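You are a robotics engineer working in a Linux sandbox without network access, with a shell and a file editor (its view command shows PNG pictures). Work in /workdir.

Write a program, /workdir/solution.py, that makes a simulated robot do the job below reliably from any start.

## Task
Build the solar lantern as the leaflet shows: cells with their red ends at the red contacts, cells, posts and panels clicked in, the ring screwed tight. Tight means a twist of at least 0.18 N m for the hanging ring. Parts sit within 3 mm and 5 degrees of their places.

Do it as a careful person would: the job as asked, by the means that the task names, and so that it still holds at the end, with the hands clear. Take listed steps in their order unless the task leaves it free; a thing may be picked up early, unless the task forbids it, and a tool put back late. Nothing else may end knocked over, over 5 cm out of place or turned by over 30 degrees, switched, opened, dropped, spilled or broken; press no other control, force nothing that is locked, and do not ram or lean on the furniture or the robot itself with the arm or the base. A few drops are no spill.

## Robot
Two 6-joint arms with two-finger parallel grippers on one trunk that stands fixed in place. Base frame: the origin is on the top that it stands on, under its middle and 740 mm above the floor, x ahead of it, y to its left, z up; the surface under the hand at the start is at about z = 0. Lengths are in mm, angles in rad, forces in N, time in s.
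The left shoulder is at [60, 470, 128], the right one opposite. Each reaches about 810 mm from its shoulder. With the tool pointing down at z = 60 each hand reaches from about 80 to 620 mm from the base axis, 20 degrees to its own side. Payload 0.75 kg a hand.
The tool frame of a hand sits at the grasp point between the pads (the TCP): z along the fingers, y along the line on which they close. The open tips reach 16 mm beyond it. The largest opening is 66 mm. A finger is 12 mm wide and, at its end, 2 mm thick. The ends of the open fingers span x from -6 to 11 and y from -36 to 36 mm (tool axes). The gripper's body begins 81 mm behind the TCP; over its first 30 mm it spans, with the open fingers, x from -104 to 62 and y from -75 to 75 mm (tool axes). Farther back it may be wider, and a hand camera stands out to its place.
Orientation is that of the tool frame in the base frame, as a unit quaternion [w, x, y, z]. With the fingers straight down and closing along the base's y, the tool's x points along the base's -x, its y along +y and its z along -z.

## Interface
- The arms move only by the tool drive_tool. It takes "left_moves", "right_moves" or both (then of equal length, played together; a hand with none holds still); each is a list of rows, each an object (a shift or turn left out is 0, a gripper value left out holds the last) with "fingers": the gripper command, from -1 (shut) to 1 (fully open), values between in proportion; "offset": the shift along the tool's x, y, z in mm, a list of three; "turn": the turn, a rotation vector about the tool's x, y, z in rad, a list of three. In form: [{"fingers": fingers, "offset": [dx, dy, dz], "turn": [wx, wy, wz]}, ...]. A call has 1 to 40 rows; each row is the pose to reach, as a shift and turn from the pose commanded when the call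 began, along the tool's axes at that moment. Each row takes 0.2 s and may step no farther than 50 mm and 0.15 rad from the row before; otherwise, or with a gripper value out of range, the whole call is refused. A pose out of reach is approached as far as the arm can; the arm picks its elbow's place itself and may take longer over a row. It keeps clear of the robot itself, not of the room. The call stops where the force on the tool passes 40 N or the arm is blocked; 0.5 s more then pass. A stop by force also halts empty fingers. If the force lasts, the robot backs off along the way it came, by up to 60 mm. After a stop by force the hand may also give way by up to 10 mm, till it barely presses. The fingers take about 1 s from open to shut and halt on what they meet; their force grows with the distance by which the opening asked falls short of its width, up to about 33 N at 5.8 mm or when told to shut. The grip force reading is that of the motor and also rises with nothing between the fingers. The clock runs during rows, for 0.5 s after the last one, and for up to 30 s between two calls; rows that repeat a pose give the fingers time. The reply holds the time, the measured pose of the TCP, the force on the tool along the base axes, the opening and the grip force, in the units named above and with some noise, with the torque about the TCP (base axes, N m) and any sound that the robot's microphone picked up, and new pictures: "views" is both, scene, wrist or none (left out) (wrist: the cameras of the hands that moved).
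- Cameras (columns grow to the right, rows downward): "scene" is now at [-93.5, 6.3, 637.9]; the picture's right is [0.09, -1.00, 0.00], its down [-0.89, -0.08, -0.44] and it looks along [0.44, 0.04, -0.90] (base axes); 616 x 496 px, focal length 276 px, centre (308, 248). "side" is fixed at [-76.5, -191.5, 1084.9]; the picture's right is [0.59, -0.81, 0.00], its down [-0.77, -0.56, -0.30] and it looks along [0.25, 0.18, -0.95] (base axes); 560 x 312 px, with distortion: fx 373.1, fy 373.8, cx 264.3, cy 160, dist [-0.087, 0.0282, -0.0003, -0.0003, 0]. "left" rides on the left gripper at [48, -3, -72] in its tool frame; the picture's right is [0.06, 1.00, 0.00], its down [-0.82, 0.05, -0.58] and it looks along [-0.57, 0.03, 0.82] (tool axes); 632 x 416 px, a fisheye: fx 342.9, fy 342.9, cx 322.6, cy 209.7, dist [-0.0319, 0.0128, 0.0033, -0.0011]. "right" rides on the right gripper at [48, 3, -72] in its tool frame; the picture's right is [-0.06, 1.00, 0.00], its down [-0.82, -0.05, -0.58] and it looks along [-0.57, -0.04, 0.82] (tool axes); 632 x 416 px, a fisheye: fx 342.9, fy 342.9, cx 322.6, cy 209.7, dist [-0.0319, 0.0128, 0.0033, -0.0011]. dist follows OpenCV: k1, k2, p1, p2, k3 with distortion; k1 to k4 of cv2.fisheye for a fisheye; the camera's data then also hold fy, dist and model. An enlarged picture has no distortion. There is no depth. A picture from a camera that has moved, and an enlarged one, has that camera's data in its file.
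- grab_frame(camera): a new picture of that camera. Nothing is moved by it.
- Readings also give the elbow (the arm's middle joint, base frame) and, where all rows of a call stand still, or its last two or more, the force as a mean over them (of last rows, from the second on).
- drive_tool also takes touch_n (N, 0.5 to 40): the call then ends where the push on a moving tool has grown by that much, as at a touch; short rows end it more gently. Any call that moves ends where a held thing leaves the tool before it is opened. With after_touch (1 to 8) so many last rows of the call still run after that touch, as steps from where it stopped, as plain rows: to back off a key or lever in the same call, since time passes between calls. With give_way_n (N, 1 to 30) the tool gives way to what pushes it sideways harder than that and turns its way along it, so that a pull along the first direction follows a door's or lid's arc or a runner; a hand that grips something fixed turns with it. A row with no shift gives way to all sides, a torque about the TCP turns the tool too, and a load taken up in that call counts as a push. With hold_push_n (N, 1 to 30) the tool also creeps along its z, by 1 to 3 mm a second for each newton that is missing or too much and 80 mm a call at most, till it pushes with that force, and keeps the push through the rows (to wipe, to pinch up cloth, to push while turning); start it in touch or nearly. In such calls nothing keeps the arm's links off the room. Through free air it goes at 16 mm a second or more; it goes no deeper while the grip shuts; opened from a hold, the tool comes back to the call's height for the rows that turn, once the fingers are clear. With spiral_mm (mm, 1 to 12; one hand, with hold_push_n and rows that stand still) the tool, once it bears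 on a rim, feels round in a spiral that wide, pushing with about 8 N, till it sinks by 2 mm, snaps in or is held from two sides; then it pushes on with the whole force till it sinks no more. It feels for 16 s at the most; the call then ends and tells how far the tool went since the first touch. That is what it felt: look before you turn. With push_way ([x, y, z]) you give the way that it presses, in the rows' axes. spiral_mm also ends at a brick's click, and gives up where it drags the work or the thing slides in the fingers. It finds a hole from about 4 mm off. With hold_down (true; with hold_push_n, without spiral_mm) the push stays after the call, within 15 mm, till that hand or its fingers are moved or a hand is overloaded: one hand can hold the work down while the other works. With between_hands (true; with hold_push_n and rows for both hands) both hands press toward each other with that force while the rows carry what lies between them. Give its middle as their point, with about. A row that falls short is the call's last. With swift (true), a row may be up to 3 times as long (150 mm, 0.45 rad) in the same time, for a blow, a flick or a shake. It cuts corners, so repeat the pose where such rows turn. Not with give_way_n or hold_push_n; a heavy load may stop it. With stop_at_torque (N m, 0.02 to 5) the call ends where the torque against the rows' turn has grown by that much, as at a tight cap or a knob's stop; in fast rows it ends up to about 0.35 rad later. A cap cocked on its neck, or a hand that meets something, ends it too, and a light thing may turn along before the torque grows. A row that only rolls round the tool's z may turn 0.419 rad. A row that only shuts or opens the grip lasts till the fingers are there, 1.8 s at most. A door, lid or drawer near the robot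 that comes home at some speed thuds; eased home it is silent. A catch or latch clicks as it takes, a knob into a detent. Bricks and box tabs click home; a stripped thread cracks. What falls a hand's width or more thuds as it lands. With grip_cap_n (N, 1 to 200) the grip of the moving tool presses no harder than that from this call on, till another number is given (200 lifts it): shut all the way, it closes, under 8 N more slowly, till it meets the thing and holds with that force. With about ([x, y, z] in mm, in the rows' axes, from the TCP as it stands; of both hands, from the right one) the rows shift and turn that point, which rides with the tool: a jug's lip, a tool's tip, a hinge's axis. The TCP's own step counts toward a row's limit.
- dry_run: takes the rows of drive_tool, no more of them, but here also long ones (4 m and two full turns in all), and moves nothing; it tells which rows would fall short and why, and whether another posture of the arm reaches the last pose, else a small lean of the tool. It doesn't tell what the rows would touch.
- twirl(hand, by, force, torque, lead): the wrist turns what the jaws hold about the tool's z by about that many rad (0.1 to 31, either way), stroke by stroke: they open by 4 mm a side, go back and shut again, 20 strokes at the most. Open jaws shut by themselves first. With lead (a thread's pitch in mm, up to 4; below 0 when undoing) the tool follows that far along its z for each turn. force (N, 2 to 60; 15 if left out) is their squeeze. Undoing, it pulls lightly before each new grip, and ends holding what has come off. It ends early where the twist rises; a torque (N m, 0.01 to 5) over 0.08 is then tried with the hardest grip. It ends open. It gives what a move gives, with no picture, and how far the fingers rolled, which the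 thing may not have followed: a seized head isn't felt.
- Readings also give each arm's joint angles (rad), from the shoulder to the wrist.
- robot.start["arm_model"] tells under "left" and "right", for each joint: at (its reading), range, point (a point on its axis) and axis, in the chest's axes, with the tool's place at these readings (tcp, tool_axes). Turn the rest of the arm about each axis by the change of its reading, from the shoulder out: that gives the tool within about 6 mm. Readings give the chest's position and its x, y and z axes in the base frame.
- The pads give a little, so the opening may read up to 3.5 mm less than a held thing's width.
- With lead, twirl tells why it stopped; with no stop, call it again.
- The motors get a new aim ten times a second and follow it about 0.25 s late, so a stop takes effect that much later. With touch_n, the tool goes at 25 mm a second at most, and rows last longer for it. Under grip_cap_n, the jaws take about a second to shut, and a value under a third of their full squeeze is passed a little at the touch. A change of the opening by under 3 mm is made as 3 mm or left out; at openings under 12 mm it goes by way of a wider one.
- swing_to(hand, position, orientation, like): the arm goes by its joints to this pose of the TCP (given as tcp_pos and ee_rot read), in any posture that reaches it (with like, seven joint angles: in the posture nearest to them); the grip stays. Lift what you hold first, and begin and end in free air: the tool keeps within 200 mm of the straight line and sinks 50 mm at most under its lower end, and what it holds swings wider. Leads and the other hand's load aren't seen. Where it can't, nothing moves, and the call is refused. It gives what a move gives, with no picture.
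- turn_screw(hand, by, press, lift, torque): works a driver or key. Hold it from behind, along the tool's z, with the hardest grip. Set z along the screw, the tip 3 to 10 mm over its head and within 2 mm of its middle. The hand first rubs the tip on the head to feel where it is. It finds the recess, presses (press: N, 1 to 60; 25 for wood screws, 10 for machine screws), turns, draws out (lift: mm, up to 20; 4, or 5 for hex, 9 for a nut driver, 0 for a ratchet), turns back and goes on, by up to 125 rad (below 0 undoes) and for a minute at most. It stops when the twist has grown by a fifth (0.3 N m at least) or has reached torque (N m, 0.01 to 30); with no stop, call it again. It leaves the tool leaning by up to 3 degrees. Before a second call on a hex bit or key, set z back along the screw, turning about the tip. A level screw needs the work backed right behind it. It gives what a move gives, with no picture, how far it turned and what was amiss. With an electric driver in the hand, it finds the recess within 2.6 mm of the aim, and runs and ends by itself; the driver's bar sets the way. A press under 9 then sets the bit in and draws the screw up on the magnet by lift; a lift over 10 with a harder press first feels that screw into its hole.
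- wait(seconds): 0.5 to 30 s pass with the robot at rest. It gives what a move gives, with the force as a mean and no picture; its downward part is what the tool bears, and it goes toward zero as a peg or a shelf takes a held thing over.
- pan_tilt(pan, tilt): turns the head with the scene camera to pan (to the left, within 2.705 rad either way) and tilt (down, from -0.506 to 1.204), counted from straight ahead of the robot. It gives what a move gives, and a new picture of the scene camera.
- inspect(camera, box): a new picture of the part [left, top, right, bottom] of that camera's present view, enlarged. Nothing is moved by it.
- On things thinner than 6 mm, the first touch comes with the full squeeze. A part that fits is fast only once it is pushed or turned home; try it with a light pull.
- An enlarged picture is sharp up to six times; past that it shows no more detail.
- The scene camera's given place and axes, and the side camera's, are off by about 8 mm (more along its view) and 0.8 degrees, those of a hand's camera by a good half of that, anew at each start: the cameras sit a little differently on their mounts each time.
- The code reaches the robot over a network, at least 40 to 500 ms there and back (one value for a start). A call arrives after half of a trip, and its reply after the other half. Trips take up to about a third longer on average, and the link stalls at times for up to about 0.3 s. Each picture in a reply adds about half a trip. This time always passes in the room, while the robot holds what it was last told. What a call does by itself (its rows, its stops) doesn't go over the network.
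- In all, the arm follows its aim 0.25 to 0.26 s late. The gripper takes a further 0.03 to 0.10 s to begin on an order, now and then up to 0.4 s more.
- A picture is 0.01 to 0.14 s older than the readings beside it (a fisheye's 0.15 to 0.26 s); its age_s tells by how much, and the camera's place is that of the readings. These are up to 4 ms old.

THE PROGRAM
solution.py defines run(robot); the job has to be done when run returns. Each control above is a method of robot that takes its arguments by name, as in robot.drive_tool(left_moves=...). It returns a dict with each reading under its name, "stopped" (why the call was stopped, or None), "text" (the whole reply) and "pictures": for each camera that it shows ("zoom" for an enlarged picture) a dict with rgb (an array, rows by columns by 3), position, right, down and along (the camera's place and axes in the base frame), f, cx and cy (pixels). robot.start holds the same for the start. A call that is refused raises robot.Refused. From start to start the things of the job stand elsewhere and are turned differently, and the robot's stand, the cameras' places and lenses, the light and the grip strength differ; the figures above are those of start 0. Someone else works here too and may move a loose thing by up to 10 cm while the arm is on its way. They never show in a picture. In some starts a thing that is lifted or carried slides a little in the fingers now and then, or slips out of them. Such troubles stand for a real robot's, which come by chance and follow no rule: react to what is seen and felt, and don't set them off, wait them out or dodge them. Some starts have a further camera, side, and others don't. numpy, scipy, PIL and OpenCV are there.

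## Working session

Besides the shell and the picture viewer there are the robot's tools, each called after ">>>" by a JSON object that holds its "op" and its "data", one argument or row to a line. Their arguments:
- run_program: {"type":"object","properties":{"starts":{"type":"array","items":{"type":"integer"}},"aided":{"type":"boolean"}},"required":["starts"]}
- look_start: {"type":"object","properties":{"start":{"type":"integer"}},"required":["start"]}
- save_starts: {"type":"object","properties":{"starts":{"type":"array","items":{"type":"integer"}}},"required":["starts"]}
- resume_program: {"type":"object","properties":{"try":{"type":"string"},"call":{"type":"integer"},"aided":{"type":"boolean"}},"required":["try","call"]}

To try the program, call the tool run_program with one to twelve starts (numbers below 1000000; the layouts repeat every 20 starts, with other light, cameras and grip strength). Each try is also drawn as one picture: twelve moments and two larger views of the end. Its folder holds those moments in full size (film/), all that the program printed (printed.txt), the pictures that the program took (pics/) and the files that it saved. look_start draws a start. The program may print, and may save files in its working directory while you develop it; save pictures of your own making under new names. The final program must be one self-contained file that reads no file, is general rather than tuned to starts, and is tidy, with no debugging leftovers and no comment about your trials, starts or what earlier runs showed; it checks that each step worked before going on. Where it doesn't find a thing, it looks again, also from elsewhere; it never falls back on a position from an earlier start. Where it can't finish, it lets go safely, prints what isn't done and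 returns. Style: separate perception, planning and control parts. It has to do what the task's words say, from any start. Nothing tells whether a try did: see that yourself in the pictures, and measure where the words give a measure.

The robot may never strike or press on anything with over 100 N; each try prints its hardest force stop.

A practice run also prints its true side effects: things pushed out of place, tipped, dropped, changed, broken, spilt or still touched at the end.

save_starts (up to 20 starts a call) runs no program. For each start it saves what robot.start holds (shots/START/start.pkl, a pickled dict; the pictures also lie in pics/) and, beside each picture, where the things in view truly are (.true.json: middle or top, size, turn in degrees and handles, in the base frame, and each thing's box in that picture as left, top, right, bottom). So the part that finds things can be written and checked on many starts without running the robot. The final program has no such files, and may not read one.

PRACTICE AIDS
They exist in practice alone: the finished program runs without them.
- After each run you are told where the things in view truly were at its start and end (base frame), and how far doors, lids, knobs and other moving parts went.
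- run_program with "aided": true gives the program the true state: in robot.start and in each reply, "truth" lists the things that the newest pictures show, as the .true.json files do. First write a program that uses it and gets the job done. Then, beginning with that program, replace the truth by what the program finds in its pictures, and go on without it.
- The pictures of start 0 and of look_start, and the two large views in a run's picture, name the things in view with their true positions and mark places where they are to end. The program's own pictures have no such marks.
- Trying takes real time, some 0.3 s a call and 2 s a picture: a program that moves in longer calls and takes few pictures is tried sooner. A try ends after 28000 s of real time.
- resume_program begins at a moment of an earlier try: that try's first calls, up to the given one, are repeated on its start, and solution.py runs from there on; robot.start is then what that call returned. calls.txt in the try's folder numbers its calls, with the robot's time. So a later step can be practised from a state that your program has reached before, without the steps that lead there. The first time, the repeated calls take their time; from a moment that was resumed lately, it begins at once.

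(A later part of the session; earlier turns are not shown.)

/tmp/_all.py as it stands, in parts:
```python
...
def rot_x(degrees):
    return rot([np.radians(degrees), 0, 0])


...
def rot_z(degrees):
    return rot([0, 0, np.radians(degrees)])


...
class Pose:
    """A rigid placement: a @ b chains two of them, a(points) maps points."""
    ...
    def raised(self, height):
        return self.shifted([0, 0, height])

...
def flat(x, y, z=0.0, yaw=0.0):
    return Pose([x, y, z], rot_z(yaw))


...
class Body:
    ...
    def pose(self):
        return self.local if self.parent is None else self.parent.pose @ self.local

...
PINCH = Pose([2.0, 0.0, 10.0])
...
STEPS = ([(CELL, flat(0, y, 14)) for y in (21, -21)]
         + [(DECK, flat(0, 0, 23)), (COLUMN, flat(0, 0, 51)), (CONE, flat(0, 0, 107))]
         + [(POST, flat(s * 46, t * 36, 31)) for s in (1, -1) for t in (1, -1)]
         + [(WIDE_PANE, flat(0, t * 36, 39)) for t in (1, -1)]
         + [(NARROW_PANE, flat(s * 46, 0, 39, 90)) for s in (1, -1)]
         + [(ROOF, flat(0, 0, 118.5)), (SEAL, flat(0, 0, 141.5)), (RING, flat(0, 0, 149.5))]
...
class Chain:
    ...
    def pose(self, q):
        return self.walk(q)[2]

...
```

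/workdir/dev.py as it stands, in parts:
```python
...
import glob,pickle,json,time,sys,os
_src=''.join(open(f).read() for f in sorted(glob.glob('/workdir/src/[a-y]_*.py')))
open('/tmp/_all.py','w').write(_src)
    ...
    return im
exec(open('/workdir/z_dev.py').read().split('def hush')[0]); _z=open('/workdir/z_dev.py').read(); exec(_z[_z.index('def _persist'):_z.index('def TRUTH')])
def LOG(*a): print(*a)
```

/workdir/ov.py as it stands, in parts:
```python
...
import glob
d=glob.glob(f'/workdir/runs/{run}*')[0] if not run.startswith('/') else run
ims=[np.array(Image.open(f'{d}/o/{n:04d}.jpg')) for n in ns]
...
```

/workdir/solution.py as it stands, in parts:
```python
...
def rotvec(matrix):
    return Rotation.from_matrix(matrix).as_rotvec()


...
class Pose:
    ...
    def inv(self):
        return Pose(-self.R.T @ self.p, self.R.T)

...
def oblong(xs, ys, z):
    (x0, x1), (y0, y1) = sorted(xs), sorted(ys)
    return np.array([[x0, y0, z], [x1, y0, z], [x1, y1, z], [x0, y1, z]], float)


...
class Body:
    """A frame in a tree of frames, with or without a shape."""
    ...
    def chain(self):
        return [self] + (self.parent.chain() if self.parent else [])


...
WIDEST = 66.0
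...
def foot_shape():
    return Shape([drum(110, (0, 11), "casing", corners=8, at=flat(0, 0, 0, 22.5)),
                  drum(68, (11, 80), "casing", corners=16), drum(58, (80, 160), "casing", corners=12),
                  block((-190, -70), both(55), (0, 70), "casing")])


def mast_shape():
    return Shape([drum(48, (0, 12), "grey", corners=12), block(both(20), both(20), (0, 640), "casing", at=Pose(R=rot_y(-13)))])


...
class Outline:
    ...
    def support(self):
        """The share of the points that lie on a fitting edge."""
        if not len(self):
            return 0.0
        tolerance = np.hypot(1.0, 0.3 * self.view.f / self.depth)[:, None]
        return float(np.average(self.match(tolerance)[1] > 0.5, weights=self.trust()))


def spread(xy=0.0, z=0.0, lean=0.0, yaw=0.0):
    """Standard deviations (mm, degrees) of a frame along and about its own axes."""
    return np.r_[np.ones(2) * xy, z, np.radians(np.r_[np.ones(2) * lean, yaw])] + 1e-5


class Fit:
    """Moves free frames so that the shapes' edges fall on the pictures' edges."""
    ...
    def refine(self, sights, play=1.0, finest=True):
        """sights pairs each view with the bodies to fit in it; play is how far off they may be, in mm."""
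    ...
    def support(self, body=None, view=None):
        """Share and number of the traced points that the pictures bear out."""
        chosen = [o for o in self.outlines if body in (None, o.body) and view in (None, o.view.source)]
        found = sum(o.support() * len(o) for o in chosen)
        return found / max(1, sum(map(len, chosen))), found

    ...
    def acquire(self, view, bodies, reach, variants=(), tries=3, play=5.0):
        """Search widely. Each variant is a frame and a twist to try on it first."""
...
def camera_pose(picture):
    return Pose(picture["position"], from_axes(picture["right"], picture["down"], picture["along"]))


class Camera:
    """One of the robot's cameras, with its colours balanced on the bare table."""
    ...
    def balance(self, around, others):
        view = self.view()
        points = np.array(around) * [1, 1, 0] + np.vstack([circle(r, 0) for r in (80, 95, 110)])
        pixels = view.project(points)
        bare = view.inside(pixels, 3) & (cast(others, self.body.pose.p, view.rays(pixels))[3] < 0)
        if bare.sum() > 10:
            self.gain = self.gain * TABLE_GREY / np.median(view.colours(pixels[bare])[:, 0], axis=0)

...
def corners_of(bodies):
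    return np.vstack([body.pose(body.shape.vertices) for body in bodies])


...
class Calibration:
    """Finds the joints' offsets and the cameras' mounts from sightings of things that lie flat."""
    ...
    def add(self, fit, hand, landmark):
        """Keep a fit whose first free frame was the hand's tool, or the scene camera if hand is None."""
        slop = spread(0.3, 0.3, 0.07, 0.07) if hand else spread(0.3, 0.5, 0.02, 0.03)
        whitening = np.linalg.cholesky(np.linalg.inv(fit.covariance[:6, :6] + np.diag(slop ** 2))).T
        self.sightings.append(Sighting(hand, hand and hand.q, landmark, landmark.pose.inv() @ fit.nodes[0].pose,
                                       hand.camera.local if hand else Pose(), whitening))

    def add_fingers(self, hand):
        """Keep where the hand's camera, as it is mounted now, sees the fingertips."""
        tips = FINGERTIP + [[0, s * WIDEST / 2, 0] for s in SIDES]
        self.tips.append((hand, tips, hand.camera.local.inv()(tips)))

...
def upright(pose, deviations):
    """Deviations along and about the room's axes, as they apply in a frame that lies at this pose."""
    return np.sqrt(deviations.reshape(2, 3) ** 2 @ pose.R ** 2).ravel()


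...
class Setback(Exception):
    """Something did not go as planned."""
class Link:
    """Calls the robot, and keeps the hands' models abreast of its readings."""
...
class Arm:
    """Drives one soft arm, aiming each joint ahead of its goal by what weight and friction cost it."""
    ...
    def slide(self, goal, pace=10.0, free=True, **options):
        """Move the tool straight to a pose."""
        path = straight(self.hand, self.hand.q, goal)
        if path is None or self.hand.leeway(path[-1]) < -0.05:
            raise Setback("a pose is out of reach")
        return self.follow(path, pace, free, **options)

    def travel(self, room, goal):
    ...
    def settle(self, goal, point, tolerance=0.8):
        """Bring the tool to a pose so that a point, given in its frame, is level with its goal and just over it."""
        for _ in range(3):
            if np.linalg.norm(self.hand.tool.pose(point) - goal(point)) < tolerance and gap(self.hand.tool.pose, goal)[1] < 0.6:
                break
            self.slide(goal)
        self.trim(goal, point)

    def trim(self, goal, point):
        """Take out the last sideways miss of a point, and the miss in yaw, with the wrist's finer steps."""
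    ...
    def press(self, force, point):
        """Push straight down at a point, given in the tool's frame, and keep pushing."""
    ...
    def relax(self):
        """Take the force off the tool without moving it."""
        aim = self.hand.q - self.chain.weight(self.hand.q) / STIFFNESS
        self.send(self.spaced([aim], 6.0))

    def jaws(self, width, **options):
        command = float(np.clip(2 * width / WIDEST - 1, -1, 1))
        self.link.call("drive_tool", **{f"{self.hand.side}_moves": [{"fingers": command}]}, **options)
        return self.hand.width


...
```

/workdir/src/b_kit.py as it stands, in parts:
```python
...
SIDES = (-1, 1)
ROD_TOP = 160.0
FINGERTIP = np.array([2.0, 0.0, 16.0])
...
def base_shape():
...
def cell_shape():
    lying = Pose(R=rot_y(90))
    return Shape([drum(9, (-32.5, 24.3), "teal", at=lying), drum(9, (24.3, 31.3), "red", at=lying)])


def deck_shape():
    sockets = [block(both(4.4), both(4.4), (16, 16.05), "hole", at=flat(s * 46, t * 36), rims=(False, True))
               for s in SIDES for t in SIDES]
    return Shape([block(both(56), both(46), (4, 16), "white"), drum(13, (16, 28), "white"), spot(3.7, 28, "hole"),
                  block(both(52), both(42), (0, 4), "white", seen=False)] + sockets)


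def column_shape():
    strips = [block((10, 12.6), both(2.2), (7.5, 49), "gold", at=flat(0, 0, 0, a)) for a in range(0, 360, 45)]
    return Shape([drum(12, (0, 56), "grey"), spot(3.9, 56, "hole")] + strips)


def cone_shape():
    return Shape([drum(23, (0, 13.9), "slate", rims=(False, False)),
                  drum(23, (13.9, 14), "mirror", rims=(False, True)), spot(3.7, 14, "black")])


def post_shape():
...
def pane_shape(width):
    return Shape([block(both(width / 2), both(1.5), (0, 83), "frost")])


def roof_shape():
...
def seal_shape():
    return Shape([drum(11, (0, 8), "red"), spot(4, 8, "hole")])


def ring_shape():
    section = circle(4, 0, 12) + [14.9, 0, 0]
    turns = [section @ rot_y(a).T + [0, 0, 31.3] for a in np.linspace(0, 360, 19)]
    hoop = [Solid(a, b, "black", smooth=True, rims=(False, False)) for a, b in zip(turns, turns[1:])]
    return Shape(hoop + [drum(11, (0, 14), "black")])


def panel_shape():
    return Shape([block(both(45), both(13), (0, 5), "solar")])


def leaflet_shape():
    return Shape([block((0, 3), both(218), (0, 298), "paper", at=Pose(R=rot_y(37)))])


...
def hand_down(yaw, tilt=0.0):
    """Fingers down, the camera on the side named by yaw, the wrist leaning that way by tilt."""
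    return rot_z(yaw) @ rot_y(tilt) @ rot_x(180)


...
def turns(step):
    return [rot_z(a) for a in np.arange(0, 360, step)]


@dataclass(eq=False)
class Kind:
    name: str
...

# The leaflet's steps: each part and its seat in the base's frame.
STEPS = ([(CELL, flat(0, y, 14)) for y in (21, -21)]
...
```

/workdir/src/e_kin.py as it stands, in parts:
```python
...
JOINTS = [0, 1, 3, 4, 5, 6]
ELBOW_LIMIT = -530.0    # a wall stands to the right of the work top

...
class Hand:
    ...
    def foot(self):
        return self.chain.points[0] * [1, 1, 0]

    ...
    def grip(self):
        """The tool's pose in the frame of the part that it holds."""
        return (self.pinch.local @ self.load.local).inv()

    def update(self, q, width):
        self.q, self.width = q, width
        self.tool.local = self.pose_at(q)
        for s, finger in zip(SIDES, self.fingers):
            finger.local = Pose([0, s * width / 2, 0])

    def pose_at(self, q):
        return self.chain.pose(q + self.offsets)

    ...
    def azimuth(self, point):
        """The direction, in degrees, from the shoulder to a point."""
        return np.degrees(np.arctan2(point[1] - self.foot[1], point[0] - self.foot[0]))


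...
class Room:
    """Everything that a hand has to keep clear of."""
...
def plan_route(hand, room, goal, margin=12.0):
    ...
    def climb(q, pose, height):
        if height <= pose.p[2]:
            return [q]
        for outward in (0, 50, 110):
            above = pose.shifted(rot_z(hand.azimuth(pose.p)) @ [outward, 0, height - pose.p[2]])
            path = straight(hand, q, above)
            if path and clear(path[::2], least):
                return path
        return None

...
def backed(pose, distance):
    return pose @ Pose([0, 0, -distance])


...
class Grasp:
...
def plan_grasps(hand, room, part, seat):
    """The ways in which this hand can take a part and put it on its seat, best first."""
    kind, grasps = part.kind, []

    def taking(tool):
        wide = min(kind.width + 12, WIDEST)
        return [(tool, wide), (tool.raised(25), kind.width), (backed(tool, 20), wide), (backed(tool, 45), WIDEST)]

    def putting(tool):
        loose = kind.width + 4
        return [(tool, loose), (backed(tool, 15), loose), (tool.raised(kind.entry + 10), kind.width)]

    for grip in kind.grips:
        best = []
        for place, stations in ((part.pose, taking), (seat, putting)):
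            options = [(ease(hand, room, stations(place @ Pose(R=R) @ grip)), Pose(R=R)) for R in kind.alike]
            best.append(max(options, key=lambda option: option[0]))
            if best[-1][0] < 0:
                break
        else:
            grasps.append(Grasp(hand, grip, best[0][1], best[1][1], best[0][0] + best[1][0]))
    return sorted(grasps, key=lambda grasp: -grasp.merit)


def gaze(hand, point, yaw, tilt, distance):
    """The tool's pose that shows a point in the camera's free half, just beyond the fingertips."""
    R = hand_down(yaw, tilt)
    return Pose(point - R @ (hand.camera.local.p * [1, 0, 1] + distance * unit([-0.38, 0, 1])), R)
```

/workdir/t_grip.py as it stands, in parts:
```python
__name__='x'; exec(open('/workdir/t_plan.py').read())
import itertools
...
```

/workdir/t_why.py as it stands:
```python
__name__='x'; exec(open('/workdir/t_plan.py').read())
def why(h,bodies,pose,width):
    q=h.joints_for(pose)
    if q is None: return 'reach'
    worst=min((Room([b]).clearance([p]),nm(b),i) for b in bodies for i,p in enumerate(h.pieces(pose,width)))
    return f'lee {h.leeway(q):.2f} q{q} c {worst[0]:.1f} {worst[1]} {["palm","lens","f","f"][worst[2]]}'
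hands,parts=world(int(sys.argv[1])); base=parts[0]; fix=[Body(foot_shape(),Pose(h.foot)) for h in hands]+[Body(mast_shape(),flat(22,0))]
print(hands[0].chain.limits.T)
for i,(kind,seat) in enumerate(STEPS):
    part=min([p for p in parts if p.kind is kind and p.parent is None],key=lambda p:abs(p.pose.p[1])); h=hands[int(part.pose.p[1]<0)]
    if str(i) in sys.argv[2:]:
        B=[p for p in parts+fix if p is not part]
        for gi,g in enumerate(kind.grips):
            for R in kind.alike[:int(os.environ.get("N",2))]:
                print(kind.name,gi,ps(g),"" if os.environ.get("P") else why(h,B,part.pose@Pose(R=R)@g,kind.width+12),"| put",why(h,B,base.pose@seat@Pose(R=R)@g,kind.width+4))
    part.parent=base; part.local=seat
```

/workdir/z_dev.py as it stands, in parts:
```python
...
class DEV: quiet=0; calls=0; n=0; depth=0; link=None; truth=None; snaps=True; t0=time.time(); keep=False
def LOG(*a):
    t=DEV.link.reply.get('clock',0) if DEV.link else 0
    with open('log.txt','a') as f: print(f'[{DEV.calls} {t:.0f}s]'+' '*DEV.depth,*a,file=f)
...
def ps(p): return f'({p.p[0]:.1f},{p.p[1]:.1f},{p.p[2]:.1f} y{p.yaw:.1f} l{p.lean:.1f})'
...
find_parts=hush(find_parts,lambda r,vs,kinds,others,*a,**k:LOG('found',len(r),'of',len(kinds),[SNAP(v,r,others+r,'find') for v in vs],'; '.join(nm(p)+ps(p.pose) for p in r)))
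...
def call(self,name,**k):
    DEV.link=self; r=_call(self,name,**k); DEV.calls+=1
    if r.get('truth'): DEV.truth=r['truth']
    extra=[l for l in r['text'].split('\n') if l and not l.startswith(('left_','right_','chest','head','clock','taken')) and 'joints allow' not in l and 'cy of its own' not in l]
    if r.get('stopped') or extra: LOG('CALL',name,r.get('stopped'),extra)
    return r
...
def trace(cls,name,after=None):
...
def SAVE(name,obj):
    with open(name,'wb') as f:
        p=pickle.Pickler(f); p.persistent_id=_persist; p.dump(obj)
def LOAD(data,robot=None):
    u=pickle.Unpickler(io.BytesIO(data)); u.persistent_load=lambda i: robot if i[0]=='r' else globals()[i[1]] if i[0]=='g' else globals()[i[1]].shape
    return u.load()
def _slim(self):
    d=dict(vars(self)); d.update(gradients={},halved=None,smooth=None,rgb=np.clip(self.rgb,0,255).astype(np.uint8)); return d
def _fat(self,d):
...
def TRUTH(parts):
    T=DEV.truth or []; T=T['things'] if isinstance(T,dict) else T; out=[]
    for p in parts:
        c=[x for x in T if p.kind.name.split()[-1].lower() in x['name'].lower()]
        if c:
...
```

```bash
cd /workdir && python3 - <<'E'
s=open('src/b_kit.py').read()
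a=s.index('@dataclass(eq=False)\nclass Kind'); b=s.index("# The leaflet's steps")
s=s[:a]+'''def leaning(x, z, tilts, yaws=(0,)):
    """Grips x off a part's middle, on either side, with the wrist leaning outward and the lowest fingertip corner at z."""
    return [grip(s * x, z + 5 * np.sin(np.radians(tilt)), yaw, s * tilt)
            for yaw in yaws for tilt in tilts for s in (SIDES if x or tilt else (1,))]


@dataclass(eq=False)
class Kind:
    name: str
    shape: Shape
    key: str            # the paint by which it is spotted
    period: float       # it looks the same after a turn by so many degrees; 0 if it is round
    rest: float         # height of its frame as it waits on a tray
    width: float = 0.0  # across the grip
    grips: tuple = ()
    alike: tuple = ()   # turns in its own frame that make no difference to the build
    entry: float = 0.0  # height over its seat at which it first meets the lantern
    marks: tuple = ()   # the kinds of part by which its seat is sighted
    click: bool = False


LEAFLET = Kind("leaflet", leaflet_shape(), "paper", 180, 0)
BASE = Kind("base", base_shape(), "green", 360, 0, 6, leaning(0, 143, (0, 20), range(0, 360, 30)), turns(360))
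CELL = Kind("cell", cell_shape(), "teal", 360, 20, 18, leaning(10, -4.5, [23], (0, 180)),
            [rot_x(a) for a in (0, -4, 4)], 14, [BASE], click=True)
DECK = Kind("deck", deck_shape(), "white", 180, 8, 26, [grip(-2, 19.5, yaw, 21) for yaw in range(0, 360, 30)],
            turns(180), ROD_TOP - 23, [BASE])
COLUMN = Kind("LED column", column_shape(), "gold", 45, 8, 25, leaning(0, 36, (0, 12)), turns(45), ROD_TOP - 51, [BASE, DECK])
CONE = Kind("mirror cone", cone_shape(), "mirror", 0, 8, 46, leaning(0, 5, (0, 12)), turns(30), ROD_TOP - 107, [BASE, DECK, COLUMN])
POST = Kind("post", post_shape(), "black", 90, 9, 12, leaning(0, 73, (0, 12)), turns(90), 8, [DECK], click=True)
WIDE_PANE = Kind("wide pane", pane_shape(85), "frost", 180, 8, 3, leaning(12, 69, (0, 15)), turns(180), 85, [DECK, POST])
NARROW_PANE = Kind("narrow pane", pane_shape(65), "frost", 180, 8, 3, leaning(0, 66, (0, 15)) + leaning(0, 52, (0, 15)),
                   turns(180), 85, [DECK, POST])
ROOF = Kind("roof", roof_shape(), "yellow", 180, 8, 26, leaning(0, 14, (0, 12), range(0, 180, 30)), turns(180),
            ROD_TOP - 118.5, [BASE, DECK, POST])
SEAL = Kind("seal", seal_shape(), "red", 0, 8, 22, leaning(0, 2, (0, 15)), turns(30), ROD_TOP - 141.5, [BASE, ROOF])
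RING = Kind("ring", ring_shape(), "black", 180, 8, 8, leaning(0, 40, (0, 20)), turns(180), ROD_TOP - 149.5, [BASE, ROOF, SEAL])
PANEL = Kind("solar panel", panel_shape(), "solar", 180, 16, 26, leaning(30, 2.6, (0, 10, 20)) + leaning(38, 2.6, (0, 10)),
             turns(180), 2, [ROOF], click=True)

'''+s[b:]
s=s.replace("""    R = hand_down(yaw, tilt)
    return Pose(rot_z(yaw) @ [x, 0, z] - R @ FINGERTIP, R)""","""    R = hand_down(yaw, tilt)
    return Pose(rot_z(yaw) @ [x, 0, z] - R @ FINGERTIP, R)""")
open('src/b_kit.py','w').write(s)
s=open('src/e_kin.py').read()
s=s.replace("""        loose = kind.width + 4
        return [(tool, loose), (backed(tool, 15), loose), (tool.raised(kind.entry + 10), kind.width)]""","""        loose = kind.width + 2.5
        return [(tool, loose), (backed(tool, 15), loose), (tool.raised(kind.entry + 10), kind.width)]""")
s=s.replace("for outward in (0, 50, 110):","for outward in (0, -25, 50, -60, 110):")
s=s.replace("""            grasps.append(Grasp(hand, grip, best[0][1], best[1][1], best[0][0] + best[1][0]))""","""            grasps.append(Grasp(hand, grip, best[0][1], best[1][1], best[0][0] + best[1][0] - 0.02 * (180 - grip.lean)))""")
open('src/e_kin.py','w').write(s)
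E
python3 t_plan.py 0; python3 t_plan.py $(seq 1 19) | grep -E "NONE|start" | tr '\n' ' '
```

```text
start 0 (192.0,-27.0,0.0 y-71.0 l0.0) 19
  cell         2 m4.9 grip3 take (51.8,234.4,32.9 y89.3 l156.7) c8.2 l0.11 put (208.0,-6.2,26.9 y110.7 l156.7) c0.7 l0.27 0.1s
  NONE cell
  deck        12 m6.4 grip10 take (106.6,-209.1,43.2 y30.0 l159.0) c15.0 l0.47 put (190.8,-28.4,58.2 y-131.0 l159.0) c5.0 l0.42 0.2s
  LED column   3 m7.3 grip1 take (258.7,-326.3,60.3 y-135.0 l168.0) c15.0 l0.29 put (197.0,-25.3,103.3 y-161.0 l168.0) c10.8 l0.70 0.2s
  mirror cone  3 m7.2 grip1 take (197.6,-325.4,29.3 y-120.0 l168.0) c13.0 l0.26 put (193.0,-21.8,128.3 y-101.0 l168.0) c12.0 l0.51 0.3s
  post         3 m7.6 grip0 take (133.0,199.0,98.0 y91.0 l180.0) c15.0 l0.80 put (241.7,-60.7,120.0 y109.0 l180.0) c14.0 l0.38 0.1s
  post         3 m7.6 grip0 take (133.0,249.0,98.0 y91.0 l180.0) c15.0 l0.76 put (173.6,-84.1,120.0 y109.0 l180.0) c14.0 l0.34 0.1s
  post         3 m7.6 grip0 take (132.0,299.0,98.0 y91.0 l180.0) c15.0 l0.63 put (211.7,26.3,120.0 y109.0 l180.0) c13.5 l0.81 0.1s
  post         3 m7.6 grip0 take (131.0,349.0,98.0 y91.0 l180.0) c15.0 l0.51 put (143.6,2.9,120.0 y109.0 l180.0) c13.5 l0.79 0.1s
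  wide pane    3 m6.8 grip3 take (212.8,346.2,94.3 y91.0 l165.0) c15.0 l0.55 put (221.4,-1.8,125.3 y109.0 l165.0) c4.8 l0.76 0.1s
  wide pane    4 m6.7 grip3 take (272.8,347.2,94.3 y91.0 l165.0) c15.0 l0.70 put (153.3,-25.3,125.3 y109.0 l165.0) c4.8 l0.78 0.1s
  NONE narrow pane
  narrow pane  6 m7.5 grip0 take (274.0,221.0,90.0 y91.0 l180.0) c15.0 l0.79 put (175.1,15.8,121.0 y19.0 l180.0) c11.4 l0.81 0.1s
  roof        18 m7.6 grip15 take (231.0,-208.3,38.0 y-120.0 l180.0) c15.0 l0.42 put (192.4,-25.0,148.5 y-101.0 l180.0) c11.2 l0.73 0.3s
  seal         2 m5.4 grip1 take (133.0,-324.7,26.2 y-120.0 l165.0) c10.0 l0.21 put (190.0,-21.3,159.7 y-71.0 l165.0) c1.9 l0.40 0.2s
  ring         1 m6.4 grip1 take (75.0,-322.6,64.1 y-90.0 l160.0) c15.0 l0.12 put (194.4,-34.0,205.6 y109.0 l160.0) c15.0 l0.52 0.0s
  NONE solar panel
  solar panel  4 m5.1 grip8 take (22.0,-265.3,34.9 y-90.0 l170.0) c15.0 l0.27 put (148.8,3.3,148.0 y-71.0 l170.0) c0.6 l0.49 0.1s
start 1 (227.0,-4.0,0.0 y-77.0 l0.0) 19   NONE cell   NONE narrow pane   NONE solar panel start 2 (216.0,5.0,0.0 y-110.0 l0.0) 19   NONE ring   NONE solar panel start 3 (207.0,27.0,0.0 y-92.0 l0.0) 19   NONE solar panel start 4 (201.0,-4.0,0.0 y-90.0 l0.0) 19   NONE solar panel start 5 (196.0,21.0,0.0 y-101.0 l0.0) 19   NONE ring   NONE solar panel start 6 (217.0,59.0,0.0 y-81.0 l0.0) 19   NONE solar panel start 7 (212.0,-13.0,0.0 y-73.0 l0.0) 19   NONE cell   NONE narrow pane   NONE solar panel start 8 (219.0,30.0,0.0 y-106.0 l0.0) 19   NONE ring   NONE solar panel start 9 (212.0,-13.0,0.0 y-76.0 l0.0) 19   NONE cell   NONE narrow pane   NONE solar panel start 10 (219.0,53.0,0.0 y-53.0 l0.0) 19   NONE solar panel start 11 (214.0,-15.0,0.0 y-100.0 l0.0) 19   NONE solar panel start 12 (235.0,43.0,0.0 y-105.0 l0.0) 19   NONE ring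   NONE solar panel start 13 (201.0,8.0,0.0 y-106.0 l0.0) 19   NONE ring   NONE solar panel start 14 (211.0,7.0,0.0 y-71.0 l0.0) 19   NONE solar panel start 15 (192.0,44.0,0.0 y-107.0 l0.0) 19   NONE ring   NONE solar panel start 16 (233.0,6.0,0.0 y-106.0 l0.0) 19   NONE ring   NONE solar panel start 17 (205.0,-22.0,0.0 y-93.0 l0.0) 19   NONE solar panel start 18 (218.0,17.0,0.0 y-72.0 l0.0) 19   NONE solar panel start 19 (215.0,23.0,0.0 y-89.0 l0.0) 19   NONE solar panel 
```

```bash
cd /workdir && python3 t_why.py 3 16 | cut -c1-220 | sed -n '3,30p' | awk 'NR%2==1'; P=1 N=3 python3 t_why.py 0 1 | grep -v reach
```

```text
solar panel 0 (-32.0,0.0,18.6 y0.0 l180.0) lee 0.46 q[1.69 0.07 2.18 0.   0.89 0.12] c 15.0 LED column palm | put lee 0.37 q[ 1.24  0.85  0.49 -0.    1.8  -0.29] c -7.0 ring f
solar panel 1 (28.0,0.0,18.6 y0.0 l180.0) lee 0.29 q[ 1.72 -0.1   2.4   0.    0.85  0.15] c 15.0 LED column palm | put lee 0.66 q[ 1.21  0.52  1.09 -0.    1.53 -0.33] c -7.9 ring f
solar panel 2 (-34.7,0.0,18.9 y0.0 l170.0) lee 0.57 q[1.68 0.18 2.05 0.02 1.1  0.1 ] c 5.1 body palm | put reach
solar panel 3 (30.8,0.0,19.6 y0.0 l170.0) lee 0.18 q[ 1.75 -0.22  2.52 -0.05  0.66  0.21] c 15.0 LED column palm | put lee 0.72 q[ 1.18  0.38  1.31  0.06  1.28 -0.37] c -2.6 ring f
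solar panel 4 (-37.4,0.0,18.7 y0.0 l160.0) lee 0.67 q[1.67 0.29 1.91 0.04 1.29 0.08] c -12.6 body palm | put reach
solar panel 5 (33.6,0.0,20.0 y0.0 l160.0) lee 0.08 q[ 1.78 -0.31  2.65 -0.16  0.47  0.34] c 15.0 LED column palm | put lee 0.62 q[ 1.15  0.27  1.51  0.15  1.04 -0.44] c 0.6 roof f
solar panel 6 (-40.0,0.0,18.6 y0.0 l180.0) lee 0.48 q[1.69 0.09 2.15 0.   0.9  0.12] c 15.0 LED column palm | put reach
solar panel 7 (36.0,0.0,18.6 y0.0 l180.0) lee 0.27 q[ 1.73 -0.13  2.42  0.    0.85  0.15] c 15.0 LED column palm | put lee 0.69 q[ 1.2   0.49  1.14 -0.    1.51 -0.33] c -4.9 ring f
solar panel 8 (-42.7,0.0,18.9 y0.0 l170.0) lee 0.59 q[1.68 0.2  2.01 0.02 1.11 0.09] c -2.5 body palm | put reach
solar panel 9 (38.8,0.0,19.6 y0.0 l170.0) lee 0.15 q[ 1.75 -0.24  2.55 -0.05  0.67  0.22] c 15.0 LED column palm | put lee 0.69 q[ 1.18  0.36  1.36  0.06  1.27 -0.37] c 0.6 roof f
[[-3.05 -1.82  0.03 -3.05 -1.83 -3.05]
 [ 3.05  1.22  3.11  3.05  2.2   3.05]]
cell 0 (-18.1,0.0,11.4 y0.0 l157.0)  | put lee 0.12 q[ 1.38  0.41  1.77 -0.1   0.57 -2.93] c 1.6 base f
cell 0 (-18.1,0.0,11.4 y0.0 l157.0)  | put lee 0.00 q[ 1.35  0.41  1.77  0.04  0.56 -3.05] c -1.7 base lens
cell 0 (-18.1,0.0,11.4 y0.0 l157.0)  | put lee 0.24 q[ 1.41  0.42  1.76 -0.23  0.59 -2.82] c 0.3 base f
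cell 3 (-14.4,-0.0,13.0 y180.0 l157.0)  | put lee 0.28 q[ 1.38  0.42  1.75 -0.1   0.58  0.21] c -3.8 base palm
cell 3 (-14.4,-0.0,13.0 y180.0 l157.0)  | put lee 0.27 q[1.34 0.41 1.76 0.04 0.57 0.09] c -13.9 base palm
cell 3 (-14.4,-0.0,13.0 y180.0 l157.0)  | put lee 0.31 q[ 1.41  0.42  1.74 -0.23  0.61  0.32] c 0.7 base f
```

```bash
cd /workdir && cat >> t_why.py <<'E'
if os.environ.get('G'):
    part=[p for p in parts if p.kind is PANEL][0]; h=hands[1]; g=PANEL.grips[9]; B=[p for p in parts+fix if p.kind is not PANEL] if 0 else [p for p in parts+fix if getattr(p,'kind',0) is not PANEL]
    for t in (flat(22,-192,16,-90)@g, base.pose@STEPS[16][1]@g):
        for p,w in ((t,38),(t.raised(25),26),(backed(t,20),38),(backed(t,45),66)): print(why(h,B,p,w))
E
G=1 python3 t_why.py 3
```

```text
[[-3.05 -1.82  0.03 -3.05 -1.83 -3.05]
 [ 3.05  1.22  3.11  3.05  2.2   3.05]]
lee 0.15 q[ 1.75 -0.24  2.55 -0.05  0.67  0.22] c 15.0 LED column palm
lee 0.08 q[ 1.75 -0.31  2.5  -0.04  0.78  0.21] c 15.0 LED column palm
lee 0.08 q[ 1.76 -0.31  2.52 -0.05  0.76  0.22] c 15.0 LED column palm
lee 0.01 q[ 1.76 -0.39  2.49 -0.04  0.87  0.22] c 15.0 LED column palm
lee 0.69 q[ 1.18  0.36  1.36  0.06  1.27 -0.37] c 2.6 roof f
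lee 0.69 q[ 1.18  0.35  1.29  0.06  1.34 -0.37] c 10.6 ring f
lee 0.68 q[ 1.17  0.34  1.32  0.06  1.32 -0.37] c 12.3 ring f
lee 0.66 q[ 1.17  0.32  1.27  0.06  1.39 -0.37] c 15.0 LED column palm
```

```bash
cd /workdir && sed -i 's/^ELBOW_LIMIT = -530.0 /ELBOW_LIMIT = -548.0 /' src/e_kin.py && cat > src/g_bench.py <<'E'


# ---------------------------------------------------------------- the bench: what stands where

# Camera's side (from the direction of reach), tilt and distance of the looks that calibrate an arm.
CALIBRATION_LOOKS = [(180, 0, 300), (140, 25, 280), (90, 15, 250), (50, -20, 260), (-20, -45, 240), (-70, -15, 250),
                     (-110, 20, 250), (-170, 30, 250)]
IN_GRIP = np.r_[1.5, 0.4, 1.5, np.radians([1.0, 2.5, 1.5])]


class Bench:
    """The robot's knowledge of the work top, and the looks that keep it true."""

    def __init__(self, robot):
        self.link = Link(robot)
        self.arms = {hand: Arm(self.link, hand) for hand in self.link.hands}
        self.eyes = {hand: Camera(self.link, hand.side, hand.camera) for hand in self.arms}
        self.fixtures = [Body(foot_shape(), Pose(hand.foot)) for hand in self.arms] + [Body(mast_shape(), flat(22, 0))]
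        self.scene = self.calibration = self.base = None
        self.parts = []

    def everything(self):
        return self.fixtures + self.parts + [body for hand in self.arms for body in hand.bodies]

    def lantern(self, kinds=None):
        return [part for part in self.parts if self.base in part.chain() and (kinds is None or part.kind in kinds)]

    def loose(self, kind):
        return [part for part in self.parts if part.kind is kind and part.parent is None]

    def room(self, hand, without=()):
        return Room([body for body in self.everything() if hand.tool not in body.chain() and body not in without])

    def park(self, hand):
        place = hand.foot * [0, 0.9, 0] + [340, 0, 240]
        if np.linalg.norm(hand.tool.pose.p - place) > 40:
            self.arms[hand].travel(self.room(hand), Pose(place, hand_down(hand.azimuth(place) + 180)))

    def look(self, hand, points=None, margin=12):
        """A picture by a hand's camera, once the arm has come to rest."""
        self.link.call("wait", seconds=0.5)
        return self.eyes[hand].view(points, margin)

    def tiles(self):
        """Enlarged pictures by the scene camera that cover the work top."""
        return [self.scene.view(np.vstack([oblong((-30, 340), (y - 170, y + 170), z) for z in (0, 100)]), 0)
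                for y in (-250, 0, 250)]

    def prepare(self):
        for hand in self.arms:
            self.park(hand)
        picture = self.link.call("pan_tilt", pan=0, tilt=1.15)["pictures"]["scene"]
        self.scene = Camera(self.link, "scene", Body(local=camera_pose(picture)))
        self.scene.balance([200, 0, 0], self.everything())
        self.calibration = Calibration(list(self.arms), self.scene.body)
        tiles = self.tiles()
        self.parts = find_parts(tiles, [BASE, DECK, ROOF], self.everything(), doubt=12)
        self.base = next(part for part in self.parts if part.kind is BASE)
        for part in self.parts:
            self.calibration.add(None, self.scene.view(corners_of([part])), part, self.everything())
        self.calibration.solve()
        self.fixtures += find_parts([self.scene.view()], [LEAFLET], self.everything(), doubt=4)
        for hand in self.arms:
            Fit({hand.camera: spread(4, 4, 0.3, 0.3)}, hand.bodies).acquire(self.look(hand), hand.fingers, 40, play=3)
            self.calibration.add_fingers(hand)
            self.calibrate(hand, self.base, CALIBRATION_LOOKS)
            for part in self.parts:
                if part is not self.base and abs(part.pose.p[1] - hand.foot[1]) < 350:
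                    self.calibrate(hand, part, [(-150, -10, 220)])
            self.park(hand)
        missing = [kind for kind, _ in STEPS if not self.loose(kind)]
        self.parts += find_parts(self.tiles(), missing, self.everything())

    def calibrate(self, hand, landmark, looks):
        for yaw, tilt, distance in looks:
            point = landmark.pose([0, 0, 45])
            try:
                self.arms[hand].travel(self.room(hand), gaze(hand, point, hand.azimuth(point) + yaw, tilt, distance))
            except Setback:
                continue
            known = sum(s.hand is hand for s in self.calibration.sightings)
            if known == 0:
                self.eyes[hand].balance(point, self.everything())
            placed = landmark.local
            if known < 3:
                fit = Fit({hand.tool: spread(25, 25, 4, 4)}, self.everything()).acquire(self.look(hand), [landmark], 110)
                landmark.place(hand.pose_at(hand.q) @ hand.tool.pose.inv() @ landmark.pose)
                hand.update(hand.q, hand.width)
            view = self.look(hand, corners_of([landmark]), 20)
            fit = Fit({landmark: spread(4, 4, 0.7, 1)}, self.everything()).refine([(view, [landmark])], 4.0)
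            if fit.support()[0] > 0.45:
                self.calibration.add(hand, view, landmark, self.everything())
            landmark.local = placed
            self.calibration.solve()

    def locate(self, hand, part):
        """Fit a part that the hand is about to take, or has just set down."""
        view = self.look(hand, corners_of([part]), 35)
        fit = Fit({part: upright(part.pose, spread(4, 0.7, 0.7, 4 if part.kind.period else 0))}, self.everything())
        return fit.refine([(view, [part])], 4.0).support()[0]

    def check_grip(self, hand):
        """Fit the part in a hand."""
        view = self.look(hand, corners_of([hand.load]), 25)
        return Fit({hand.pinch: IN_GRIP}, self.everything()).refine([(view, [hand.load])], 2.5).support()[0]

    def sight(self, hand, play):
        """Fit the lantern, and the part that a hand holds over it, by that hand's camera and the scene camera."""
        bodies = self.lantern(hand.load.kind.marks) + [hand.load]
        points = corners_of(bodies)
        near = points[np.linalg.norm(points - hand.load.pose.p, axis=1) < 70]
        views = [self.look(hand, near, 25), self.scene.view(points)]
        self.base.local, mount = flat(*self.base.pose.p[:2], 0, self.base.pose.yaw), self.scene.body.local
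        free = {self.base: spread(play, 0.5, 0.15, play / 2), hand.pinch: IN_GRIP / 2, self.scene.body: spread(0.7, 1, 0.02, 0.03)}
        fit = Fit(free, self.everything()).refine([(view, bodies) for view in views], play)
        self.scene.body.local = mount
        return fit
E
cat > src/h_job.py <<'E'


# ---------------------------------------------------------------- the job


class Builder:
    def __init__(self, bench):
        self.bench = bench
        self.done = 0

    def install(self, kind, seat):
        bench = self.bench
        part = min(bench.loose(kind), key=lambda part: abs(part.pose.p[1]))
        hand, other = sorted(bench.arms, key=lambda hand: np.linalg.norm(hand.foot - part.pose.p))
        bench.park(other)
        grasps = plan_grasps(hand, bench.room(hand, [part]), part, bench.base.pose @ seat)
        if not grasps:
            raise Setback("there is no way to take it")
        self.take(part, grasps[0])
        self.insert(hand, seat @ grasps[0].put)
        self.release(hand, seat @ grasps[0].put)

    def take(self, part, grasp):
        bench, hand, kind = self.bench, grasp.hand, part.kind
        arm = bench.arms[hand]
        part.local = part.local @ grasp.take
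        arm.travel(bench.room(hand), backed(part.pose @ grasp.grip, 45))
        arm.jaws(WIDEST)
        bench.locate(hand, part)
        arm.jaws(kind.width + 12)
        goal = part.pose @ grasp.grip
        arm.slide(backed(goal, 20))
        arm.settle(goal, FINGERTIP)
        width = arm.jaws(0)
        if not kind.width - 4.5 < width < kind.width + 2:
            raise Setback("the grip missed")
        hand.load, hand.pinch.local = part, PINCH
        part.parent, part.local = hand.pinch, PINCH.inv() @ grasp.grip.inv()
        arm.slide(hand.tool.pose.raised(25))
        bench.check_grip(hand)

    def insert(self, hand, seat):
        bench, arm, part = self.bench, self.bench.arms[hand], hand.load
        kind = part.kind

        def goal(height):
            return (bench.base.pose @ seat).raised(height) @ hand.grip

        def height():
            return part.pose.p[2] - (bench.base.pose @ seat).p[2]

        arm.travel(bench.room(hand), goal(kind.entry + 10))
        bench.sight(hand, 3.0)
        for attempt in range(4):
            arm.settle(goal(kind.entry + 3), hand.grip.inv().p)
            bench.sight(hand, 1.0)
            arm.trim(goal(kind.entry + 3), hand.grip.inv().p)
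            depth = max(kind.entry - 7, -3)
            arm.slide(goal(depth), free=False)
            if height() < kind.entry - 3 or kind.entry < 3:
                break
            bench.sight(hand, 1.0)
            arm.slide(goal(kind.entry + 6), free=False)
        else:
            raise Setback("it doesn't enter")
        if depth > -3:
            arm.slide(goal(-3), free=False)
        bench.sight(hand, 1.5)
        if kind.click:
            clicks = bench.link.clicks
            for force in (6, 10, 14, 18, 22, 26):
                if bench.link.clicks == clicks:
                    arm.press(force, hand.grip.inv().p)
        arm.relax()

    def release(self, hand, seat):
        bench, arm, part = self.bench, self.bench.arms[hand], hand.load
        arm.jaws(part.kind.width + 2.5)
        hand.load, part.parent, part.local = None, bench.base, seat
        arm.slide(backed(hand.tool.pose, 40))
        arm.jaws(part.kind.width + 25)
        view = bench.look(hand, corners_of(bench.lantern()))
        free = {bench.base: spread(2, 0.3, 0.1, 1.5), part: spread(1, 2, 2, 2 if part.kind.period else 0)}
        Fit(free, bench.everything()).refine([(v, bench.lantern()) for v in (view, bench.scene.view(corners_of(bench.lantern())))], 3.0)
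E
cat > x_job.py <<'E'
def _st(s):
    h=s.hand; r=s.link.reply; x=f"F{np.array(r[h.side+'_force'])} w{h.width:.1f}"
    return x+(f' load{ps(DEV.bench.base.pose.inv()@h.load.pose)}' if h.load and DEV.bench.base and DEV.bench.base is not h.load and abs(h.load.pose.p[1])<140 else '')
def _miss(s,goal): return 'miss '+str(s.hand.tool.pose.p-goal.p)+str(np.degrees(rotvec(s.hand.tool.pose.R@goal.R.T)))+' '+_st(s)
trace(Arm,'travel',lambda s,r,room,goal:_miss(s,goal))
trace(Arm,'slide',lambda s,r,goal,*a,**k:_miss(s,goal))
trace(Arm,'trim',lambda s,r,goal,point:f'point miss {s.hand.tool.pose(point)-goal(point)}')
for n in('press','relax','jaws'): trace(Arm,n,lambda s,r,*a,**k:_st(s))
for n in vars(Builder):
    if not n.startswith('_'): trace(Builder,n)
_solve=Calibration.solve
def solve(s):
    r=_solve(s); DEV.cal=r; return r
Calibration.solve=solve
STATE=None; STOP=18
def run(robot):
    if STATE: 
        job,DEV.calls=LOAD(zlib.decompress(base64.b85decode(STATE)),robot); DEV.bench=job.bench; DEV.link=job.bench.link
    else:
        DEV.bench=Bench(robot); job=Builder(DEV.bench); job.bench.prepare(); LOG('cal',DEV.cal); TRUTH(job.bench.parts)
    try:
        while job.done<STOP:
            LOG('=== STEP',job.done,'call',DEV.calls,'real',round(time.time()-DEV.t0)); SAVE(f'state{job.done}.pkl',(job,DEV.calls))
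            job.install(*STEPS[job.done]); job.done+=1; TRUTH(job.bench.lantern()[-1:])
        SAVE(f'state{job.done}.pkl',(job,DEV.calls))
    except Setback as e: print('step',job.done,e)
    LOG('end call',DEV.calls,'real',round(time.time()-DEV.t0))
E
cat > build.py <<'E'
import glob,sys,base64,zlib,re,pickletools
src=''.join(open(f).read() for f in sorted(glob.glob('/workdir/src/[a-y]_*.py')))
for extra in sys.argv[1:]:
    if '=' in extra: src+='\n'+extra+'\n'
    elif ':' in extra:
        run,step=extra.split(':'); d=glob.glob(f'/workdir/runs/{run}*')[0]
        src+='\nSTATE='+repr(base64.b85encode(zlib.compress(open(f'{d}/state{step}.pkl','rb').read())))+'\n'
        print(d,[l for l in open(d+'/log.txt') if f'=== STEP {step} ' in l or 'end call' in l])
    else: src+='\n\n'+open('/workdir/'+extra).read()
open('/workdir/solution.py','w').write(src)
compile(src,'solution.py','exec'); print(len(src.splitlines()),'lines')
E
python3 - <<'E'
s=open('/workdir/z_dev.py').read()
s=s.replace("def _slim(self):\n    d=dict(vars(self)); d.update(gradients={},halved=None,smooth=None,rgb=np.clip(self.rgb,0,255).astype(np.uint8)); return d","def _slim(self):\n    d=dict(vars(self)); d.update(gradients={},halved=None,smooth=None,rgb=np.clip(self.rgb if DEV.keep else self.rgb[:4,:4],0,255).astype(np.uint8)); return d")
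open('/workdir/z_dev.py','w').write(s)
E
python3 build.py z_dev.py x_job.py STOP=3
```

```text
1722 lines
```

>>> {"op": "run_program", "data": {
  "starts": [3],
  "aided": true
}}

```text
start 3: the program ran to its end; ended at 193 s after 108 calls; force stops 0; side effects: ln cell1 is still touched; picture: runs/011_start3/film.png
truly, at the start (base frame, mm): lantern base middle [207.0, 27.0, 80.0], turned -92.0 degrees; lantern deck middle [105.0, -210.0, 22.0], turned -90.0 degrees; led column middle [255.0, -330.0, 36.0], turned -90.0 degrees; mirror cone middle [195.0, -330.0, 15.0], turned -90.0 degrees; wide frosted pane middle [208.0, 331.0, 50.0], turned -91.0 degrees; narrow frosted pane middle [207.0, 221.0, 50.0], turned -91.0 degrees; wide frosted pane middle [268.0, 330.0, 50.0], turned -91.0 degrees; narrow frosted pane middle [267.0, 220.0, 50.0], turned -91.0 degrees; lantern roof middle [230.0, -210.0, 20.0], turned -90.0 degrees; red seal middle [130.0, -330.0, 12.0], turned -90.0 degrees; lantern cell middle [47.0, 333.0, 20.0], turned -91.0 degrees; lantern cell middle [45.0, 223.0, 20.0], turned -91.0 degrees; corner post middle [127.0, 352.0, 55.0], turned -91.0 degrees; corner post middle [126.0, 302.0, 55.0], turned -91.0 degrees; corner post middle [126.0, 252.0, 55.0], turned -91.0 degrees; corner post middle [125.0, 202.0, 55.0], turned -91.0 degrees
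truly, at the end (base frame, mm): lantern base middle [207.0, 27.0, 80.0], turned -92.0 degrees; lantern deck middle [105.0, -210.0, 22.0], turned -90.0 degrees; led column middle [255.0, -330.0, 36.0], turned -90.0 degrees; mirror cone middle [195.0, -330.0, 15.0], turned -90.0 degrees; wide frosted pane middle [208.0, 331.0, 50.0], turned -91.0 degrees; narrow frosted pane middle [207.0, 221.0, 50.0], turned -91.0 degrees; wide frosted pane middle [268.0, 330.0, 50.0], turned -91.0 degrees; narrow frosted pane middle [267.0, 220.0, 50.0], turned -91.0 degrees; lantern roof middle [230.0, -210.0, 20.0], turned -90.0 degrees; red seal middle [130.0, -330.0, 12.0], turned -90.0 degrees; lantern cell middle [47.0, 333.0, 20.0], turned -91.0 degrees; lantern cell middle [45.0, 225.0, 46.0], turned -90.0 degrees; corner post middle [127.0, 352.0, 55.0], turned -91.0 degrees; corner post middle [126.0, 302.0, 55.0], turned -91.0 degrees; corner post middle [126.0, 252.0, 55.0], turned -91.0 degrees; corner post middle [89.0, 220.0, 39.0], turned -171.0 degrees
step 0 there is no free route
```

```bash
cd /workdir && grep -v "travel" runs/011_start3/log.txt | tail -32 | cut -c1-700; tail -4 runs/011_start3/log.txt
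```

```text
[88 157s] refine [50] roof 0.88/387 ; roof -0.2 0.8 -0.4 |0.1 -0.1 -0.0
[88 157s] refine [51] roof 0.87/385 ; roof 0.0 0.0 -0.0 |0.0 0.0 -0.0
[92 161s] found 15 of 16 [52, 53, 54] solar panel(15.9,-191.9,16.1 y-90.4 l0.8); narrow pane(265.9,220.2,8.0 y-90.6 l2.8); narrow pane(204.5,221.2,7.8 y-90.5 l1.9); wide pane(206.4,331.4,7.8 y-90.3 l2.1); wide pane(267.7,330.7,7.9 y-90.6 l2.6); solar panel(15.2,-307.9,16.2 y-90.1 l3.1); seal(123.2,-330.9,7.9 y-0.5 l0.2); ring(68.6,-330.8,8.0 y-90.5 l0.7); cell(41.1,221.2,19.8 y-91.4 l2.2); cell(43.0,330.6,19.8 y-91.3 l1.2); mirror cone(188.3,-331.1,8.0 y-0.5 l0.7); post(123.7,301.9,9.0 y-0.7 l1.9); LED column(248.1,-332.1,7.7 y-3.1 l0.8); post(122.5,251.8,8.9 y-0.0 l1.5); post(124.6,352.5,8.9 y-1.2 l2.4)
[92 161s] cal [0.73 0.55 1.12 0.86 0.51 0.5  0.78 0.71 0.65 0.76 0.87 0.88 0.45 0.64 0.55 0.9  0.67 0.42 0.92 1.34 0.55]
[92 161s] truth: deck [-6.18 -0.44  0.02] y-0.3; roof [-5.8  -1.32  2.27] y-0.3; base [-4.58 -1.47  0.  ] y-0.3; narrow pane [-3.06 -0.18 -0.53] y0.4; narrow pane [-3.58 -0.63 -0.68] y0.5; wide pane [-2.7  -0.62 -0.73] y0.7; wide pane [-2.12  0.29 -0.69] y0.4; seal [-6.76 -0.85 -0.08] y0.5; cell [-3.93 -1.21 -0.2 ] y-0.4; cell [-4.03 -1.77 -0.19] y-0.3; mirror cone [-6.75 -1.03  0.03] y-0.5; post [-3.4  -1.11  0.43] y0.3; LED column [-6.87 -1.7  -0.23] y-3.1; post [-4.32 -1.03  0.42] y1.0; post [-3.57 -1.1   0.36] y-0.2
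[92 161s] === STEP 0 call 92 real 103
[92 161s] > install cell (0.0,21.0,14.0 y0.0 l0.0)
[92 161s]  > take cell Grasp
[93 176s]   > jaws 66.00
[94 176s]   < jaws 66.10 F[ 0.7 -0.7  3.5] w66.1
[96 178s]   refine [55] cell 0.85/232 ; cell -0.1 -0.5 -0.1 |0.0 0.1 0.3
[96 178s]   > jaws 30
[97 179s]   < jaws 30.00 F[ 1.1 -1.6  2.3] w30.0
[97 179s]   > slide (40.1,196.5,50.5 y88.9 l159.2)
[98 181s]   < slide None miss [-0.61  0.37  0.2 ][0.08 0.09 0.  ] F[ 0.1 -0.9  2.6] w30.0
[98 181s]   > slide (40.2,203.6,31.8 y88.9 l159.2)
[99 183s]   < slide None miss [-0.96  0.01  0.41][-0.08  0.25 -0.08] F[ 0.2 -0.7  2.2] w30.0
[99 183s]   > slide (40.2,203.6,31.8 y88.9 l159.2)
[100 184s]   < slide None miss [ 0.35  0.53 -1.29][ 0.17 -0.18 -0.07] F[0.3 0.5 2.6] w30.0
[100 184s]   > slide (40.2,203.6,31.8 y88.9 l159.2)
[101 185s]   < slide None miss [0.53 0.61 0.81][ 0.09  0.1  -0.19] F[-0.5  0.3 -4.2] w30.0
[101 185s]   > trim (40.2,203.6,31.8 y88.9 l159.2) [ 2.  0. 16.]
[104 189s]   < trim None point miss [0.24 1.29 3.09]
[104 189s]   > jaws 0
[105 190s]   < jaws 16.70 F[0.1 1.4 0.5] w16.7
[105 190s]   > slide (40.7,204.7,60.1 y89.0 l158.8)
[106 192s]   < slide None miss [-0.47 -0.57  0.39][-0.09  0.14 -0.12] F[-0.5  0.9 -4.7] w16.7
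[108 193s]   refine [56] cell 0.90/242 ; scene -0.3 0.1 4.3 |0.7 1.1 -0.6
[108 193s]  > insert left (0.0,21.0,14.0 y0.0 l0.0)
[108 193s]   ! insert there is no free route
[108 193s]  ! install there is no free route
[108 193s] end call 108 real 117
[108 193s]    ! travel there is no free route
[108 193s]   ! insert there is no free route
[108 193s]  ! install there is no free route
[108 193s] end call 108 real 117
```

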